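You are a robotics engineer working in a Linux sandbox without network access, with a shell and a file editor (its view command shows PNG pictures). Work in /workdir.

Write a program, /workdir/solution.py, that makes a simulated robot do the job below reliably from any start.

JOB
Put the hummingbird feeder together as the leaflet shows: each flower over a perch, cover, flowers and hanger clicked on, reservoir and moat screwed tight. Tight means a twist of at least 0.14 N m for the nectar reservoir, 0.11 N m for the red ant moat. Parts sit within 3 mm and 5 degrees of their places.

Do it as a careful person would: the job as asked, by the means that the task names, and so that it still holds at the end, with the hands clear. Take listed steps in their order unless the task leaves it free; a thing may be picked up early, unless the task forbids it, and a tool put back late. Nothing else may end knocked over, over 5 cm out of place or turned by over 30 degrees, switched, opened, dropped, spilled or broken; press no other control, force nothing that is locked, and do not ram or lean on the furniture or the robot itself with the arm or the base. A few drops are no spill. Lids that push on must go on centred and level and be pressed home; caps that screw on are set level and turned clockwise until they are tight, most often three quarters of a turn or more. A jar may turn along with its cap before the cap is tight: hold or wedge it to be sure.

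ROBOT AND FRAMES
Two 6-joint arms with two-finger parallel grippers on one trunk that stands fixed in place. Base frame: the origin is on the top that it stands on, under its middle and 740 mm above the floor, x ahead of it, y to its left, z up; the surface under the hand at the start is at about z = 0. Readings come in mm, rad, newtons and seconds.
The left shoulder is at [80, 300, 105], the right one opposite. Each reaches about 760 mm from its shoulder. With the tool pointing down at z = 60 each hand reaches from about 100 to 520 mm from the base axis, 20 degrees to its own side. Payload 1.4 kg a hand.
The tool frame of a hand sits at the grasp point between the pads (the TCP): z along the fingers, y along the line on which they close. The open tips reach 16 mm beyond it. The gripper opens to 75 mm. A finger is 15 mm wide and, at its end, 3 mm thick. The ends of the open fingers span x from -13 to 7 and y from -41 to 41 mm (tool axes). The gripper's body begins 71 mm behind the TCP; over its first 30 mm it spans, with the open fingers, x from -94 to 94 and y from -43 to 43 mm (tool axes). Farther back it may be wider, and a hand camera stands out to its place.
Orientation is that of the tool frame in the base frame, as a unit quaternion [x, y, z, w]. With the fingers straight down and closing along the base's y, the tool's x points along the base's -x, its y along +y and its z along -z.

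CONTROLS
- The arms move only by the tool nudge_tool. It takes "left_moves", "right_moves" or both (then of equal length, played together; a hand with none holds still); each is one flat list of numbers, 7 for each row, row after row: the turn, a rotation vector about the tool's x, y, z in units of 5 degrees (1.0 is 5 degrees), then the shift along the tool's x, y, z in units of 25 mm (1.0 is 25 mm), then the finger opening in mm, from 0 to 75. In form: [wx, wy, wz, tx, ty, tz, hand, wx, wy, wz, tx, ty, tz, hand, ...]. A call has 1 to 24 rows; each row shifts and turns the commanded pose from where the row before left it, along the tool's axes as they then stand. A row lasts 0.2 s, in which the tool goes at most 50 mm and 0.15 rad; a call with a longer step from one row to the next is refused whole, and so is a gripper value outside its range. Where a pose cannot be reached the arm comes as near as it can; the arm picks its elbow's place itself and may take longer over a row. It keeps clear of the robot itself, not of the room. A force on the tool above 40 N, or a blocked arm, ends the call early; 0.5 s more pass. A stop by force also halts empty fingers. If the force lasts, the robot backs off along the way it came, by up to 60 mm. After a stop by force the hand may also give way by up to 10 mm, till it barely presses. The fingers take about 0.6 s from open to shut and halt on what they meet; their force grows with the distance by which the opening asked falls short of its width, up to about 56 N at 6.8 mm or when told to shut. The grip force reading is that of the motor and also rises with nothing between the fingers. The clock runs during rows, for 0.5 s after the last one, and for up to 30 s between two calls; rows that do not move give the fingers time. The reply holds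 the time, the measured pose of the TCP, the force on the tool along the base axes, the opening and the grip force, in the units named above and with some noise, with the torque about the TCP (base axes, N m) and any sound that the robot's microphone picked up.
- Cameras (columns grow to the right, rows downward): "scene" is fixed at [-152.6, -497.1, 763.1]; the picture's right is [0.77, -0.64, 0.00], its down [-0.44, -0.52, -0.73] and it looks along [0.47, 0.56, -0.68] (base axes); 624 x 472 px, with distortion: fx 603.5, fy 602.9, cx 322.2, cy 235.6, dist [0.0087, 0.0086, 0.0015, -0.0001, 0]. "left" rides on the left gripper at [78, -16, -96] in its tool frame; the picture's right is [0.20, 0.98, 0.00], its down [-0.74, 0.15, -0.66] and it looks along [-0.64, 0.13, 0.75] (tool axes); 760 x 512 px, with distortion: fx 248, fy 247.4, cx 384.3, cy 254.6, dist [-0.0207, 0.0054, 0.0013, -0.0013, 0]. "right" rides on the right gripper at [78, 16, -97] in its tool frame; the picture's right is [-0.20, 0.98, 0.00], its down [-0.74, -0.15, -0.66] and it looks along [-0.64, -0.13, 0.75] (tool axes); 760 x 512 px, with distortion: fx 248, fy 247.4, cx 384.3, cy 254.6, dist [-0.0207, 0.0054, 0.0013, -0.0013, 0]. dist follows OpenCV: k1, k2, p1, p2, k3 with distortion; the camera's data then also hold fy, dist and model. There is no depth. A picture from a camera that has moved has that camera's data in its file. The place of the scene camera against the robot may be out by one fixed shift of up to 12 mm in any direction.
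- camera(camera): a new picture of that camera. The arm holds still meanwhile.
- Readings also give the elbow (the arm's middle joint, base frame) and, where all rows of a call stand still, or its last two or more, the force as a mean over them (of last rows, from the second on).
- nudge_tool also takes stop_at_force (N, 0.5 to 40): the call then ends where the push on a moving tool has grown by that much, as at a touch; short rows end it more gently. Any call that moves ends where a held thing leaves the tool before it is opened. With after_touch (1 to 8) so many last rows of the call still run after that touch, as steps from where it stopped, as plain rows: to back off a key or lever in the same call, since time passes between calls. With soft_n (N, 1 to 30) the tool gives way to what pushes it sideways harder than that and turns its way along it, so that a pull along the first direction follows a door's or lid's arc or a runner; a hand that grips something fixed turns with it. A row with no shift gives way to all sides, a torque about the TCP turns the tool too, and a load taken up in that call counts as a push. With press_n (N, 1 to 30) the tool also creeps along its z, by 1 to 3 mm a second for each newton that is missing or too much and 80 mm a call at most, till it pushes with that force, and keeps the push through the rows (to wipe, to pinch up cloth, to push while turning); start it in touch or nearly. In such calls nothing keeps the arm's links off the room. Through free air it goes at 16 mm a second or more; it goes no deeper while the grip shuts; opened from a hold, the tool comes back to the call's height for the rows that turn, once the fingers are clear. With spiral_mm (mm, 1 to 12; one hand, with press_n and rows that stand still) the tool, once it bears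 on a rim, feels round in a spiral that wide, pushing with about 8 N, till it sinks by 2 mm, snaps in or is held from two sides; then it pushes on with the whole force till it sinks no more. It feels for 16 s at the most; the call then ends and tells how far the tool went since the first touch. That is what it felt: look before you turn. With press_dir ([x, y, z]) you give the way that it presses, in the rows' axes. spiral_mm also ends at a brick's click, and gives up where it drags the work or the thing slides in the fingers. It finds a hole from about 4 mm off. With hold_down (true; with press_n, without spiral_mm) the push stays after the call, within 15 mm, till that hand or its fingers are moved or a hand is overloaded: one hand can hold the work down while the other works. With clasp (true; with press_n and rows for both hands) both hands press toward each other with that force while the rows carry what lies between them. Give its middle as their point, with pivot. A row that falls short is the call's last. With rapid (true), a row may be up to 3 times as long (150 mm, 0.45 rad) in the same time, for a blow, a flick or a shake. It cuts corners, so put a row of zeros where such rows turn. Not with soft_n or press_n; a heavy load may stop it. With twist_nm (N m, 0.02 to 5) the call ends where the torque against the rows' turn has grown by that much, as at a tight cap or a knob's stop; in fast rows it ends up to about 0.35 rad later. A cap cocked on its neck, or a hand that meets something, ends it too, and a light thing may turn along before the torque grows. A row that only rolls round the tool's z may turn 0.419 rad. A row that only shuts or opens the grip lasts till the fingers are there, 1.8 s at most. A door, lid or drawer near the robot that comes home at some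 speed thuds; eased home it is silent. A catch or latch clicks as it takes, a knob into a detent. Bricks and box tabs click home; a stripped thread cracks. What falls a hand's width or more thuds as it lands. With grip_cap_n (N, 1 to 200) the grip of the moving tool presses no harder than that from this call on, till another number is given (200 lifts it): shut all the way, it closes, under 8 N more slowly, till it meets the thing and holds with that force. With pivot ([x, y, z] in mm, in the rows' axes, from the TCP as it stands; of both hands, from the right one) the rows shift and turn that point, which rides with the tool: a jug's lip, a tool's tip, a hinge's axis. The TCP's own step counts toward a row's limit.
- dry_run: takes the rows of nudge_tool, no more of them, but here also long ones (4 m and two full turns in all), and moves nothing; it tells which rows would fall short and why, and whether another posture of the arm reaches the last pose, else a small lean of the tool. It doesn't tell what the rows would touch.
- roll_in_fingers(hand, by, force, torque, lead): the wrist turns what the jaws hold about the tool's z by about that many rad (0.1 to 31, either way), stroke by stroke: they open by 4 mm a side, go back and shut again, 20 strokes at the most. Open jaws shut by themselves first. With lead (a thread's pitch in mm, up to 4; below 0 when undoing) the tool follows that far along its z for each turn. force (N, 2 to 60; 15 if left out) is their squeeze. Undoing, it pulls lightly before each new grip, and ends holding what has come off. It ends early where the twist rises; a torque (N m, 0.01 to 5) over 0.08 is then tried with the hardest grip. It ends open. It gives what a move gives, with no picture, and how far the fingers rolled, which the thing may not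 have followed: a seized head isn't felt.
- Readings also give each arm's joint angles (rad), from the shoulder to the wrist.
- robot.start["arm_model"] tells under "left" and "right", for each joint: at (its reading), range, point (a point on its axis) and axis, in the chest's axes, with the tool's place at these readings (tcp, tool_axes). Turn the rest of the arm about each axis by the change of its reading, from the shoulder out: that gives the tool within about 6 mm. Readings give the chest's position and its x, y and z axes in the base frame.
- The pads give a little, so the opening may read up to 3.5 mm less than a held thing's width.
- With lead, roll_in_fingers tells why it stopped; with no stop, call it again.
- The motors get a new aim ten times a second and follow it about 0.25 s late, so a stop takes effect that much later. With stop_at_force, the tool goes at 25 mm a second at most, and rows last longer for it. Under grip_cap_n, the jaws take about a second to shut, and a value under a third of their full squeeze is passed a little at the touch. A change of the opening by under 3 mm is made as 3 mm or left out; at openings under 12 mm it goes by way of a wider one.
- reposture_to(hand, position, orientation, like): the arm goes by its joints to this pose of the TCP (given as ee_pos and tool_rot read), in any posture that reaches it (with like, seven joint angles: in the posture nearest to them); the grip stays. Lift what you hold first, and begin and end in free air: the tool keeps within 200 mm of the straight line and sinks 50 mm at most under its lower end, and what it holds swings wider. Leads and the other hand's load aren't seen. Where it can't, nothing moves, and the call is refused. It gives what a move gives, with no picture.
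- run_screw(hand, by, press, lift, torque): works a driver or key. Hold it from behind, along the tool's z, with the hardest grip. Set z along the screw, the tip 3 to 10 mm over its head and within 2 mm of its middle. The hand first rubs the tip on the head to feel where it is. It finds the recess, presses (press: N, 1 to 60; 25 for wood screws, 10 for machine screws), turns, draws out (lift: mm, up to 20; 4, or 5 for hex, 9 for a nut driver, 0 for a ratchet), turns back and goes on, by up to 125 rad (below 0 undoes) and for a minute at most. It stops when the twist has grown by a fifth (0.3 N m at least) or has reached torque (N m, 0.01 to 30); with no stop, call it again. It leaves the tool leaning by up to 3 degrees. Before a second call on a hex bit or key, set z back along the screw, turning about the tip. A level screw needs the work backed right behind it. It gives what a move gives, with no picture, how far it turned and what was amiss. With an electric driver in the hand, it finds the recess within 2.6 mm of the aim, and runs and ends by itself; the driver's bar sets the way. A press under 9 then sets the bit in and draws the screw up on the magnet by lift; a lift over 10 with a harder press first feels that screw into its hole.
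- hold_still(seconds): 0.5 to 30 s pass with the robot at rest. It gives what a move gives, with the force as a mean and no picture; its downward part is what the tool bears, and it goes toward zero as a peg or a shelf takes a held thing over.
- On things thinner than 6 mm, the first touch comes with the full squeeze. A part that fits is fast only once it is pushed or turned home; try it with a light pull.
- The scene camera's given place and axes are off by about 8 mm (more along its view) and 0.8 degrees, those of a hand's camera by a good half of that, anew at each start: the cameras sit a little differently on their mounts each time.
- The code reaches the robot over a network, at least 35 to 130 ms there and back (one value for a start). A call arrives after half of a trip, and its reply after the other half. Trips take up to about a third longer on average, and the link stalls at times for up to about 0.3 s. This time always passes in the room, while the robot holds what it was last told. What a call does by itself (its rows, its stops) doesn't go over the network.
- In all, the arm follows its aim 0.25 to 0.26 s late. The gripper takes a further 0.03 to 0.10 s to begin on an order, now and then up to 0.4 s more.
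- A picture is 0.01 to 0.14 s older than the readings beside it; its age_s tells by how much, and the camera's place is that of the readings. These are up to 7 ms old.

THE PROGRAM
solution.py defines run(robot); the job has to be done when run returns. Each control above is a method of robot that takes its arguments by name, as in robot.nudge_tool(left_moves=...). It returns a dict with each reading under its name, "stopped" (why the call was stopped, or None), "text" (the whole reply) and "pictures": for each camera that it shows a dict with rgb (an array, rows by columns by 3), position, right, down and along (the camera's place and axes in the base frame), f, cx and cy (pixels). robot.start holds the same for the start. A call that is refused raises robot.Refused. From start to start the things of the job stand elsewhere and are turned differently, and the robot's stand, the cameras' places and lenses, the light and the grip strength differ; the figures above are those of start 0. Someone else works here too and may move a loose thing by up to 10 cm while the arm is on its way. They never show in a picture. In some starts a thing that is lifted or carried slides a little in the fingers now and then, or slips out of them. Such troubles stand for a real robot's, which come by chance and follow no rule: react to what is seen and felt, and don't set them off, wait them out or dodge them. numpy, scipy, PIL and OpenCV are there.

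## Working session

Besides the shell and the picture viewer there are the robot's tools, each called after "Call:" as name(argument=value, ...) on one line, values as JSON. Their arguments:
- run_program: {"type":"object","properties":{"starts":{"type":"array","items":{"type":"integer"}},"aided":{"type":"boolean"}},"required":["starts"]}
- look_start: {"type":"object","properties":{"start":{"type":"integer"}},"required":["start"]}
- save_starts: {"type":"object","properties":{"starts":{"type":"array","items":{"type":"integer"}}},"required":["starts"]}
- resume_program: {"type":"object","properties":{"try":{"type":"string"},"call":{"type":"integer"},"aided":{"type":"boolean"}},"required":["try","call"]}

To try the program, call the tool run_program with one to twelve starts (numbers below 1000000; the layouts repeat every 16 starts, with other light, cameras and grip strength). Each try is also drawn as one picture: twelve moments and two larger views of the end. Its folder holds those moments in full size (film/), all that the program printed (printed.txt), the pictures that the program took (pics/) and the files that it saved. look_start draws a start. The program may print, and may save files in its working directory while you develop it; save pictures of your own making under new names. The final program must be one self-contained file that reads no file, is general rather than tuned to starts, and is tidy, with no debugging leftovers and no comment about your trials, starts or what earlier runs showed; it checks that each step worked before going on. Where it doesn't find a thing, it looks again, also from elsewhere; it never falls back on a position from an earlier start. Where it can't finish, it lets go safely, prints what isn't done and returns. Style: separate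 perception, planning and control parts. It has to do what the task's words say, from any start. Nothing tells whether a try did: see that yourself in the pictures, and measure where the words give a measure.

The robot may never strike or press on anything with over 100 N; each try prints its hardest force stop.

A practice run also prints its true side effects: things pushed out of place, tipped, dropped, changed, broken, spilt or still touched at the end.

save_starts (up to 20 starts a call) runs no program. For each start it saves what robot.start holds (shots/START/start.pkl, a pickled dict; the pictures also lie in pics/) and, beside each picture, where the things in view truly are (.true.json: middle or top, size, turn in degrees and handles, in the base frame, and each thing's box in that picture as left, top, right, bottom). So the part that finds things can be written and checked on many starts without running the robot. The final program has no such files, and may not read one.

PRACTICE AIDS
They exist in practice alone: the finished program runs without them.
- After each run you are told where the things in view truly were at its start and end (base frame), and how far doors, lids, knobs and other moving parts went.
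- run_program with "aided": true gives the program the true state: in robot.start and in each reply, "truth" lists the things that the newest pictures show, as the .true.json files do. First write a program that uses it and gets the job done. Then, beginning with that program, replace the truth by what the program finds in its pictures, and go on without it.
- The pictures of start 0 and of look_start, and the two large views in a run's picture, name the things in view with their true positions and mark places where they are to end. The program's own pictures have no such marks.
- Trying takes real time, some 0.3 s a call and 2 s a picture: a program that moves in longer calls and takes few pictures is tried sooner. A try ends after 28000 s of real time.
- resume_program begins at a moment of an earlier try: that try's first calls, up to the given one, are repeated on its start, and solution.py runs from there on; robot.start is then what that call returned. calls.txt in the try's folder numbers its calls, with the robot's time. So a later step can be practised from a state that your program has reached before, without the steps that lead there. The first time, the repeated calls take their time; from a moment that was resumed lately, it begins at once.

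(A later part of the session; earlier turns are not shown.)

```bash
cd /workdir; ls; ls dev runs; wc -l dev/*.py; cat dev/lib1.py; cat dev/lib2.py
```

```text
dev
lay.py
map.py
pics
runs
shots
solution.py
start0
dev:
__pycache__
ba.py
base0.py
eng.py
errm.py
kin0.py
lib1.py
lib2.py
shapes.py
sheet.py
show.py

runs:
002_start1
003_start0
004_start0
005_start0
006_start0
007_start0
008_start0
009_start0
010_start0
011_start0
012_start0
013_start0
014_start0
015_start0
016_start0
017_start0
018_start0
019_start0
020_start0
021_start0
022_start0
   84 dev/ba.py
   28 dev/base0.py
  101 dev/eng.py
   40 dev/errm.py
   20 dev/kin0.py
   75 dev/lib1.py
  117 dev/lib2.py
   47 dev/shapes.py
   26 dev/sheet.py
   14 dev/show.py
  552 total
import numpy as np, pickle, time, os
from scipy.spatial.transform import Rotation as Rot
np.set_printoptions(suppress=True,linewidth=200)
def rv(v): return Rot.from_rotvec(v).as_matrix()
def logR(R): return Rot.from_matrix(R).as_rotvec()
def Rx(a): c,s=np.cos(a),np.sin(a); return np.array([[1,0,0],[0,c,-s],[0,s,c]])
def Ry(a): c,s=np.cos(a),np.sin(a); return np.array([[c,0,s],[0,1,0],[-s,0,c]])
def Rz(a): c,s=np.cos(a),np.sin(a); return np.array([[c,-s,0],[s,c,0],[0,0,1]])
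DOWN=np.diag([-1.,1,-1])
def down(yaw=0,pitch=0): return Rz(np.radians(yaw))@Ry(-np.radians(pitch))@DOWN
SGN={'left':1,'right':-1}
LO=np.array([-2.58,-1.535,0.035,-1.535,-1.535,-2.059]);HI=np.array([2.58,2.059,3.054,1.535,1.535,2.059])
def q_from(side,j):
    s=-SGN[side]
    return np.array([s*j[0],j[1],j[3],j[4],s*(j[5]-np.pi/2),s*j[6]])
def fk(side,q):
    p=np.array([60,300*SGN[side],105.]);R=Rz(q[0]);p=p+R@[20,0,0]
    R=R@Ry(q[1]);p=p+R@[0,0,264]
    R=R@Ry(q[2]);p=p+R@[-60,0,245]
    R=R@Ry(q[3]);p=p+R@[0,0,74]
    R=R@Rx(q[4])@Rz(q[5]);return p+R@[44,0,166.3],R
def ik(side,p,R):
    W=p-R@[44,0,166.3]-[60,300*SGN[side],105.]
    q1=np.arctan2(W[1],W[0]);M=Rz(-q1)@R
    phi=np.arctan2(M[0,2],M[2,2])
    if phi<-1: phi+=2*np.pi
    q5=-np.arcsin(np.clip(M[1,2],-1,1));q6=np.arctan2(M[1,0],M[1,1])
    r=np.hypot(W[0],W[1])-20-74*np.sin(phi);z=W[2]-74*np.cos(phi)
    L2=np.hypot(60,245);g=np.arctan2(60,245)
    c=(r*r+z*z-264**2-L2**2)/(2*264*L2)
    if abs(c)>1: return None
    e=np.arccos(c);q2=np.arctan2(r,z)-np.arctan2(L2*np.sin(e),264+L2*c);q3=e+g
    return np.array([q1,q2,q3,phi-q2-q3,q5,q6])
def ok(side,p,R,m=0.02):
    q=ik(side,np.array(p,float),R)
    return q is not None and (q>LO+m).all() and (q<HI-m).all()
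LOG=[]
class Arm:
    def __init__(s,robot,side):
        s.r=robot;s.side=side;s.grip=75;s.upd(robot.start);s.cp=s.p.copy();s.cR=s.R.copy()
    def upd(s,d):
        s.d=d;s.p=np.array(d[s.side+'_ee_pos']);s.R=Rot.from_quat(d[s.side+'_tool_rot']).as_matrix();s.q=q_from(s.side,d[s.side+'_joint angles'])
    def play(s,poses,grip=None,show=True,**kw):
        if grip is not None: s.grip=grip
        for i in range(0,len(poses),24):
            rows=[]
            for p,R in poses[i:i+24]:
                rows+=list(logR(s.cR.T@R)/np.radians(5))+list(s.cR.T@(p-s.cp)/25)+[s.grip];s.cp=p;s.cR=R
            d=s.r.nudge_tool(**{s.side+'_moves':[float(x) for x in rows]},**kw);s.upd(d)
            LOG.append(('move',s.side,dict(cp=s.cp,cR=s.cR,d={k:v for k,v in d.items() if k not in('truth','text')})))
            extra={k:v for k,v in d.items() if not any(t in k for t in('_ee_pos','_tool_rot','_wrist_','_grip_w','_grasp_f','_joint a','_elbow','chest','clock','text','truth','pictures','joints allow')) and v is not None}
            if extra: print('   !',extra)
            if d['stopped']:
                s.cp=s.p.copy();s.cR=s.R.copy();break
        if show: print(s.side,'cmd',s.cp.round(1),'err',(s.p-s.cp).round(1),'dq',np.degrees(s.q-ik(s.side,s.cp,s.cR)).round(2),'F',d[s.side+'_wrist_force'],'w',d[s.side+'_grip_width'],d[s.side+'_grasp_force'])
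        return d
    def go(s,p,R,grip=None,step=30,astep=0.12,**kw):
        p=np.array(p,float)
        w=logR(s.cR.T@R);n=int(max(1,np.ceil(np.linalg.norm(p-s.cp)/step),np.ceil(np.linalg.norm(w)/astep)))
        poses=[(s.cp+(p-s.cp)*i/n,s.cR@rv(w*i/n)) for i in range(1,n+1)]
        if not all(ok(s.side,*x,0.005) for x in poses): print('UNREACHABLE',p);return None
        return s.play(poses,grip,**kw)
    def goj(s,p,R,grip=None,**kw):
        p=np.array(p,float)
        if not ok(s.side,p,R): print('UNREACHABLE',p);return None
        q0=ik(s.side,s.cp,s.cR);q1=ik(s.side,p,R);n=1
        while True:
            poses=[fk(s.side,q0+(q1-q0)*i/n) for i in range(n+1)]
            if all(np.linalg.norm(a[0]-b[0])<40 and np.linalg.norm(logR(a[1].T@b[1]))<0.14 for a,b in zip(poses,poses[1:])): break
            n+=1
        return s.play(poses[1:],grip,**kw)
    def pic(s,tag='',cam=None):
        d=s.r.camera(camera=cam or s.side);LOG.append(('pic',cam or s.side,dict(tag=tag,pic=d['pictures'][cam or s.side],truth=d.get('truth'),q=s.q,p=s.p,R=s.R,w=s.d[s.side+'_grip_width'])));return d
def dump():
    pickle.dump(LOG,open('log.pkl','wb'))
import sys;sys.path.insert(0,'/workdir/dev')
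from lib1 import rv,logR,Rx,Ry,Rz,down,SGN,LO,HI,q_from,fk,ik,Rot
import numpy as np,pickle,glob,os,cv2
from eng import T,inv,app
D=np.radians
def chain(side,q):
    p=np.array([60,300*SGN[side],105.]);A=[np.array([0,0,1.])];O=[p];R=Rz(q[0]);p=p+R@[20,0,0];C=[]
    for i,v in((1,[0,0,264]),(2,[-60,0,245]),(3,[0,0,74])):
        A.append(R[:,1]);O.append(p);R=R@Ry(q[i]);n=p+R@v;C.append((p+n)/2);p=n
    A.append(R[:,0]);O.append(p);R=R@Rx(q[4]);A.append(R[:,2]);O.append(p);R=R@Rz(q[5]);C+= [p+R@[0,0,15],p+R@[0,0,70]]
    return np.array(A),np.array(O),np.array(C)
def grav(side,q):
    A,O,C=chain(side,q);m=np.array([1.47,0.98,0.47,0.4,0.6]);t=np.zeros(6)
    for j in range(1,6):
        for k in range(j-1,5): t[j]+=A[j]@np.cross((C[k]-O[j])/1000,[0,0,-9.81*m[k]])
    return t
CAL=dict(right=dict(off=D([-0.07,1.5,-1.0,-1.2,-0.97,-2.35]),base=[0.23,-1.65,0,-2.5,-1,1],comp=D([0,0.03,0.17,0.38,1.1,0])),
 left=dict(off=D([0.58,-0.36,-0.57,-1.8,0.81,5.94]),base=[-0.12,-0.56,0,-15.1,-5.7,-6.7],comp=D([0,0.08,-0.22,0.92,1.72,0])))
def baseT(side):
    b=CAL[side]['base'];B=T(None,[60,300*SGN[side],0]);return B@T(rv(D(b[:3])),b[3:])@inv(B)
def model(side,q):
    c=CAL[side];return baseT(side)@T(*fk(side,q+c['off']+c['comp']*grav(side,q))[::-1])
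def solve(side,X,m=0.01):
    c=CAL[side];Y=inv(baseT(side))@X;q0=ik(side,Y[:3,3],Y[:3,:3])
    if q0 is None: return None
    q=q0-c['off']
    for i in range(2): q=q0-c['off']-c['comp']*grav(side,q)
    return q if (q>LO+m).all() and (q<HI-m).all() else None
SKIP=('_ee_pos','_tool_rot','_wrist_','_grip_w','_grasp_f','_joint a','_elbow','chest','clock','text','truth','pictures','joints allow','mean force','stops so far','stopped in row')
DB=D([.04,.1,.2,.4,.45,.35])
class Rig:
    def __init__(s,robot,resume=None):
        s.r=robot;s.n=0;s.log=[];s.hist={};s.pics=[];s.L=Arm(s,'left');s.R=Arm(s,'right');s.truth={}
        if resume:
            h=pickle.load(open(f'/workdir/runs/{resume[0]}/hist.pkl','rb'));s.hist=h;s.n=resume[1]
            for a,st in zip((s.L,s.R),h[s.n]): a.cp,a.cR,a.grip,a.bias=st;a.upd(st_d) if False else None
        if 'left_ee_pos' in robot.start: s.upd(robot.start)
        if not resume:
            for a in(s.L,s.R): a.cp=a.p.copy();a.cR=a.Rm.copy()
    def upd(s,d):
        s.d=d
        for a in(s.L,s.R): a.upd(d)
    def call(s,name,**kw):
        d=getattr(s.r,name)(**kw);s.n+=1
        if 'left_ee_pos' in d: s.upd(d)
        extra={k:v for k,v in d.items() if not any(t in k for t in SKIP) and v is not None and k!='taken'}
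        if extra: print(f'   [{s.n}]',str(extra).replace('; the commanded pose is now the measured one','')[:260])
        if 'left_ee_pos' in d: s.log.append((name,{k:v for k,v in kw.items() if 'moves' not in k},[(a.qc,a.q,a.F,a.M,d.get(a.side+'_mean force')) for a in(s.L,s.R)]));pickle.dump(s.log,open('calls.pkl','wb'))
        return d
    def save(s):
        s.hist[s.n]=[(a.cp,a.cR,a.grip,a.bias.copy()) for a in(s.L,s.R)];pickle.dump(s.hist,open('hist.pkl','wb'))
    def mark(s,tag):
        s.call('hold_still',seconds=0.5);s.save();print('== MARK',tag,s.n)
    def pic(s,cam,tag='',names=()):
        d=s.call('camera',camera=cam);p=d['pictures'][cam];a=s.L if cam=='left' else s.R
        s.pics.append(dict(cam=cam,tag=tag,pic=p,q=a.q,w=a.w,truth=d.get('truth')));pickle.dump(s.pics,open('pics.pkl','wb'))
        for t in d.get('truth') or []:
            if any(n in t['name'] for n in names) and np.linalg.norm(np.array(t['centre'][:2])-a.X[:2,3])<(330 if t['name'] not in('green perch','yellow flower port') else 40): print('     T',tag,t['name'],t['centre'],'yaw',t['yaw'],'tilt',t['tilt'],t['foot_top_z'])
        return d
class Arm:
    def __init__(s,rig,side): s.g=rig;s.side=side;s.grip=75;s.bias=np.zeros(6);s.slack=np.zeros(6)
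    def upd(s,d):
        k=s.side;s.p=np.array(d[k+'_ee_pos']);s.Rm=Rot.from_quat(d[k+'_tool_rot']).as_matrix();s.q=q_from(k,d[k+'_joint angles'])
        q=ik(k,s.p,s.Rm)
        s.w=d[k+'_grip_width'];s.gf=d[k+'_grasp_force'];s.F=np.array(d[k+'_wrist_force']);s.M=np.array(d[k+'_wrist_torque']);s.X=model(k,s.q)
    @property
    def qc(s): return ik(s.side,s.cp,s.cR)
    @property
    def Xc(s): return model(s.side,s.qc-s.bias)
    def rep(s,tag,X=None):
        e='' if X is None else f'err {(s.X[:3,3]-X[:3,3]).round(1)} {np.degrees(logR(s.X[:3,:3]@X[:3,:3].T)).round(1)}'
        print(f'[{s.g.n}]',s.side[0],tag,'p',s.X[:3,3].round(1),e,'F',s.F,'M',s.M,'w',s.w,s.gf)
    def rows(s,qs):
        rows=[]
        for q in qs:
            s.slack=np.clip(s.slack+q+s.bias-s.qc,-DB,DB);p,R=fk(s.side,q+s.bias);rows+=list(logR(s.cR.T@R)/D(5))+list(s.cR.T@(p-s.cp)/25)+[s.grip];s.cp=p;s.cR=R
        return [float(x) for x in rows]
    def resync(s): s.cp=s.p.copy();s.cR=s.Rm.copy();s.bias=np.zeros(6);s.slack=np.zeros(6)
    def play(s,qs,**kw):
        for i in range(0,len(qs),24):
            d=s.g.call('nudge_tool',**{s.side+'_moves':s.rows(qs[i:i+24])},**kw)
            if d['stopped']: s.resync();break
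        return d
    def line(s,X,step=25,astep=.1,grip=None,**kw):
        if grip is not None: s.grip=grip
        A=s.Xc;w=logR(A[:3,:3].T@X[:3,:3]);n=int(max(1,np.ceil(np.linalg.norm(X[:3,3]-A[:3,3])/step),np.ceil(np.linalg.norm(w)/astep)))
        qs=[solve(s.side,T(A[:3,:3]@rv(w*i/n),A[:3,3]+(X[:3,3]-A[:3,3])*i/n)) for i in range(1,n+1)]
        assert all(q is not None for q in qs),'unreachable line'
        return s.play(qs+qs[-1:],**kw)
    def joint(s,X,grip=None,**kw):
        if grip is not None: s.grip=grip
        q1=solve(s.side,X);assert q1 is not None,'unreachable'
        s.bias=np.zeros(6);q0=s.qc;n=1
        while True:
            qs=[q0+(q1-q0)*i/n for i in range(n+1)];P=[fk(s.side,q) for q in qs]
            if all(np.linalg.norm(a[0]-b[0])<35 and np.linalg.norm(logR(a[1].T@b[1]))<0.13 for a,b in zip(P,P[1:])): break
            n+=1
        return s.play(qs[1:]+[q1],**kw)
    def settle(s,X,n=4,tol=.8):
        q=solve(s.side,X);es=[]
        for i in range(n):
            es.append(round(np.linalg.norm(s.X[:3,3]-X[:3,3]),1))
            if es[-1]<tol and abs(q-s.q).max()<D(.7): break
            e=q-s.q;s.bias=s.qc-q+np.where(abs(e)>D(.1),.9*e+DB*np.sign(e)-s.slack,0);s.bias=np.clip(s.bias,-D(3),D(3));s.play([q,q])
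        s.rep(f'settle{[float(e) for e in es]}',X)
    def hand(s,w,**kw):
        s.grip=w;d=s.g.call('nudge_tool',**{s.side+'_moves':[0,0,0,0,0,0,w]*2},**kw);s.rep('hand');return d
    def dn(s): return [float(x) for x in -s.X[2,:3]]
    def turn(s,c,deg,step=5,dz=0,**kw):
        A=s.Xc;n=int(np.ceil(abs(deg)/step));C=T(None,c)
        qs=[solve(s.side,up(C@T(Rz(D(deg*i/n)))@inv(C)@A,dz*i/n)) for i in range(1,n+1)];assert all(q is not None for q in qs),'turn'
        y0=s.X[:3,:3];d=s.play(qs,**kw);s.rep('turn %.1f'%np.degrees(logR(s.X[:3,:3]@y0.T)[2]));return d
    def press(s,n,rows=8,**kw):
        d=s.g.call('nudge_tool',**{s.side+'_moves':[0,0,0,0,0,0,s.grip]*rows},press_n=n,press_dir=s.dn(),**kw);s.rep(f'press{n}')
        return d
def P(p,yaw=0,pitch=0): return T(down(yaw,pitch),p)
def up(X,h): return T(None,[0,0,h])@X
```

```bash
cd /workdir; cat dev/eng.py; cat solution.py
```

```text
import numpy as np, cv2
from scipy.spatial.transform import Rotation as Rot
def T(R=None,p=(0,0,0)):
    M=np.eye(4);M[:3,3]=p
    if R is not None: M[:3,:3]=R
    return M
def inv(M): return T(M[:3,:3].T,-M[:3,:3].T@M[:3,3])
def app(M,P): return np.asarray(P,float)@M[:3,:3].T+M[:3,3]
def rv(v): return cv2.Rodrigues(np.asarray(v,float))[0]
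def Rz(a): c,s=np.cos(a),np.sin(a); return np.array([[c,-s,0],[s,c,0],[0,0,1]])
def skin(rings):
    rings=np.asarray(rings,float);m,n,_=rings.shape
    V=np.vstack([rings.reshape(-1,3),rings[0].mean(0),rings[-1].mean(0)])
    i=np.arange(n);j=(i+1)%n;F=[np.c_[np.full(n,m*n),j,i],np.c_[np.full(n,m*n+1),(m-1)*n+i,(m-1)*n+j]]
    for k in range(m-1):
        a,b=k*n,(k+1)*n;F+=[np.c_[a+i,a+j,b+j],np.c_[a+i,b+j,b+i]]
    return V,np.vstack(F)
def lathe(prof,n=32,at=(0,0)):
    a=np.arange(n)*2*np.pi/n;k=1+(np.pi/n)**2/3
    return skin([np.c_[at[0]+k*r*np.cos(a),at[1]+k*r*np.sin(a),np.full(n,z)] for r,z in prof])
def prism(poly,z0,z1): return skin([np.c_[poly,np.full(len(poly),z)] for z in(z0,z1)])
def rect(x0,x1,y0,y1): return np.array([[x0,y0],[x1,y0],[x1,y1],[x0,y1]],float)
def tube(path,r,n=12):
    path=np.asarray(path,float);t=np.gradient(path,axis=0);t/=np.linalg.norm(t,axis=1)[:,None]
    a=np.arange(n)*2*np.pi/n;y=np.array([0,1.,0]);u=np.cross(y,t)
    return skin([p+r*(np.outer(np.cos(a),x)+np.outer(np.sin(a),y)) for p,x in zip(path,u)])
def moved(piece,M): return app(M,piece[0]),piece[1]
class Mesh:
    def __init__(s,pieces):
        off=np.cumsum([0]+[len(v) for v,f in pieces])
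        s.V=np.vstack([v for v,f in pieces]);s.F=np.vstack([f+o for (v,f),o in zip(pieces,off)])
        a,b,c=s.V[s.F].transpose(1,0,2);n=np.cross(b-a,c-a);s.N=n/(np.linalg.norm(n,axis=1)[:,None]+1e-12);s.D=(s.N*a).sum(1)
        e=np.vstack([s.F[:,[0,1]],s.F[:,[1,2]],s.F[:,[2,0]]]);f=np.tile(np.arange(len(s.F)),3)
        o=np.lexsort((e[:,0]>e[:,1],e.max(1),e.min(1)));E=e[o][::2];EF=f[o].reshape(-1,2)
        d=(s.N[EF[:,0]]*s.N[EF[:,1]]).sum(1);k=d<0.99999
        s.E=E[k];s.EF=EF[k];s.crease=d[k]<0.72
        s.mid=(s.V.min(0)+s.V.max(0))/2;s.rad=np.linalg.norm(s.V-s.mid,axis=1).max()
class Cam:
    def __init__(s,pic):
        s.rgb=pic['rgb'];s.f=np.array([pic['f'],pic['fy']]);s.c=np.array([pic['cx'],pic['cy']]);s.k=np.array(pic['dist'],float)
        U,_,Vt=np.linalg.svd(np.array([pic['right'],pic['down'],pic['along']]).T);s.T=T(U@Vt,pic['position']);s.T0=s.T.copy()
        s._lab=None
    @property
    def lab(s):
        if s._lab is None: s._lab=cv2.cvtColor(s.rgb.astype(np.float32)/255,cv2.COLOR_RGB2Lab)
        return s._lab
    def pix(s,c):
        x,y=c[...,0]/c[...,2],c[...,1]/c[...,2];k1,k2,p1,p2,k3=s.k;r2=x*x+y*y;k=1+r2*(k1+r2*(k2+r2*k3))
        return np.stack([x*k+2*p1*x*y+p2*(r2+2*x*x),y*k+p1*(r2+2*y*y)+2*p2*x*y],-1)*s.f+s.c
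    def proj(s,P): return s.pix(app(inv(s.T),P))
    def rays(s,u):
        K=np.array([[s.f[0],0,s.c[0]],[0,s.f[1],s.c[1]],[0,0,1]]);x=cv2.undistortPoints(np.asarray(u,float).reshape(-1,1,2),K,s.k)[:,0]
        return np.c_[x,np.ones(len(x))]@s.T[:3,:3].T
    def onplane(s,u,z):
        d=s.rays(u);return s.T[:3,3]+d*((z-s.T[2,3])/d[:,2])[:,None]
def cast(xy,bodies):
    """bodies: (mesh, pose in camera). returns depth, index of the nearest body"""
    depth=np.full(len(xy),1e6);who=np.full(len(xy),-1)
    if not len(xy): return depth,who
    lo,hi=xy.min(0),xy.max(0);x32=xy.astype(np.float32)
    for b,(m,M) in enumerate(bodies):
        V=app(M,m.V);eye=-M[:3,:3].T@M[:3,3]
        F=m.F[m.N@eye>m.D];F=F[(V[F,2]>5).all(1)];z=V[F,2];t=V[F,:2]/z[...,None]
        a,c=t.min(1),t.max(1);k=((a<=hi)&(c>=lo)).all(1)
        if not k.any(): continue
        t,z,a,c=t[k],z[k],a[k].astype(np.float32),c[k].astype(np.float32)
        i,j=np.nonzero((x32[:,None,0]>=a[:,0])&(x32[:,None,0]<=c[:,0])&(x32[:,None,1]>=a[:,1])&(x32[:,None,1]<=c[:,1]))
        d=t[j]-xy[i,None];e=d[:,[1,2,0]];g=d[:,[2,0,1]];w=e[...,0]*g[...,1]-e[...,1]*g[...,0]
        S=w.sum(1);w=w/np.where(abs(S)<1e-14,1e-14,S)[:,None];k=(w>=-1e-9).all(1)&(abs(S)>1e-14)
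        zz=np.full(len(xy),1e6);np.minimum.at(zz,i[k],1/(w[k]/z[j[k]]).sum(1))
        near=zz<depth;depth[near]=zz[near];who[near]=b
    return depth,who
def outline(cam,bodies,b,spacing=3.):
    m,M=bodies[b];eye=-M[:3,:3].T@M[:3,3];front=(m.N@eye>m.D)[m.EF]
    rim=front[:,0]!=front[:,1];sel=rim|(front.all(1)&m.crease)
    E=np.where(front[:,:1],m.E,m.E[:,::-1])[sel];rim=rim[sel];V=app(M,m.V)
    k=(V[E,2]>20).all(1)&(abs(V[E,:2]/V[E,2:]).max((1,2))<2);E,rim=E[k],rim[k]
    if not len(E): return None
    u=cam.pix(V[E]);d=u[:,1]-u[:,0];l=np.linalg.norm(d,axis=1)+1e-9;cum=np.cumsum(l)
    s=np.arange(spacing/2,cum[-1],spacing);i=np.searchsorted(cum,s);t=1-(cum[i]-s)/l[i]
    C=V[E[i,0]]*(1-t[:,None])+V[E[i,1]]*t[:,None];n=np.c_[-d[i,1],d[i,0]]/l[i,None];u=cam.pix(C);h,w=cam.rgb.shape[:2]
    k=(u>5).all(1)&(u[:,0]<w-6)&(u[:,1]<h-6);i,t,C,n,u=i[k],t[k],C[k],n[k],u[k]
    xy=C[:,:2]/C[:,2:];o=n/cam.f
    depth,who=cast(np.vstack([xy+0.05*o,xy-0.05*o,xy+2*o,xy-2*o]),bodies);depth=depth.reshape(4,-1);who=who.reshape(4,-1)
    k=(np.maximum(depth[0],depth[1])>C[:,2]-0.6)&(who[3]==b)&((who[2]==b)|(depth[2]>C[:,2]-1))
    return dict(E=E[i[k]],t=t[k],u=u[k],n=n[k],rim=rim[i[k]],behind=who[2][k],C=C[k])
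def profiles(img,u,n,R,step=0.5):
    s=np.arange(-R-1.5,R+1.51,step);tg=np.c_[n[:,1],-n[:,0]]
    P=(u[:,None,None]+s[None,:,None,None]*n[:,None,None]+np.array([-1.,0,1])[None,None,:,None]*tg[:,None,None]).astype(np.float32)
    v=cv2.remap(img,P.reshape(len(u),-1,2),None,cv2.INTER_LINEAR,borderMode=cv2.BORDER_REPLICATE).reshape(len(u),len(s),3,-1).mean(2)
    return s[2:-2],(v[:,4:]-v[:,:-4]+v[:,3:-1]-v[:,1:-3])/3
def measure(cam,o,R,hue=None,plain=None,wl=0.6):
    s,g=profiles(cam.lab,o['u'],o['n'],R)
    e=np.linalg.norm(g*[wl,1,1],axis=2)
    if hue is not None:
        drop=-(g@np.array(hue,float));e=np.where(plain[:,None],np.sqrt(np.maximum(drop,0)*e),e)
    pk=(e[:,1:-1]>=e[:,:-2])&(e[:,1:-1]>e[:,2:]);sc=pk*e[:,1:-1]*np.exp(-0.5*(s[1:-1]/R)**2)
    j=sc.argmax(1)+1;r=np.arange(len(j));a,b,c=e[r,j-1],e[r,j],e[r,j+1]
    off=s[j]+0.25*(a-c)/np.minimum(a-2*b+c,-1e-6)
    ok=sc.max(1)>0
    return np.where(ok,off,0),np.where(ok,b,0)
import sys;sys.path.insert(0,'/workdir/dev')
from lib2 import *
def pol(r,a): return np.array([r*np.cos(D(a)),r*np.sin(D(a)),0])
def run(robot):
    g=Rig(robot,('016_start0',245));L,R=g.L,g.R
    B=np.array([242,66,0.]);yaw=-52
    L.turn(B,-60,6);X=P(B+[0,0,136],yaw,0);L.line(X,3)
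    L.settle(X,3);L.hand(0,grip_cap_n=40)
    X=L.Xc;X=up(X,-5);L.line(X,2)
    for a in np.arange(1,10,1.):
        d=L.line(X@T(Rx(D(a))));L.rep('tilt')
        if d.get('heard'): break
    L.line(up(X,5));L.hand(75);g.pic('right','free',['cover'])
    L.settle(P(B+[0,0,136],yaw,0),3);L.hand(0,grip_cap_n=40);X=L.Xc;g.mark('popped')
    L.press(30,spiral_mm=1);L.resync();g.pic('right','pressed',['basin','cover'])
    L.line(up(L.X,10),3);L.rep('lift');g.pic('right','lift',['basin','cover'])
    L.press(30,spiral_mm=2);L.resync();g.pic('right','pressed',['basin','cover'])
    L.line(up(L.X,10),3);L.rep('lift');g.pic('right','lift',['basin','cover'])
```

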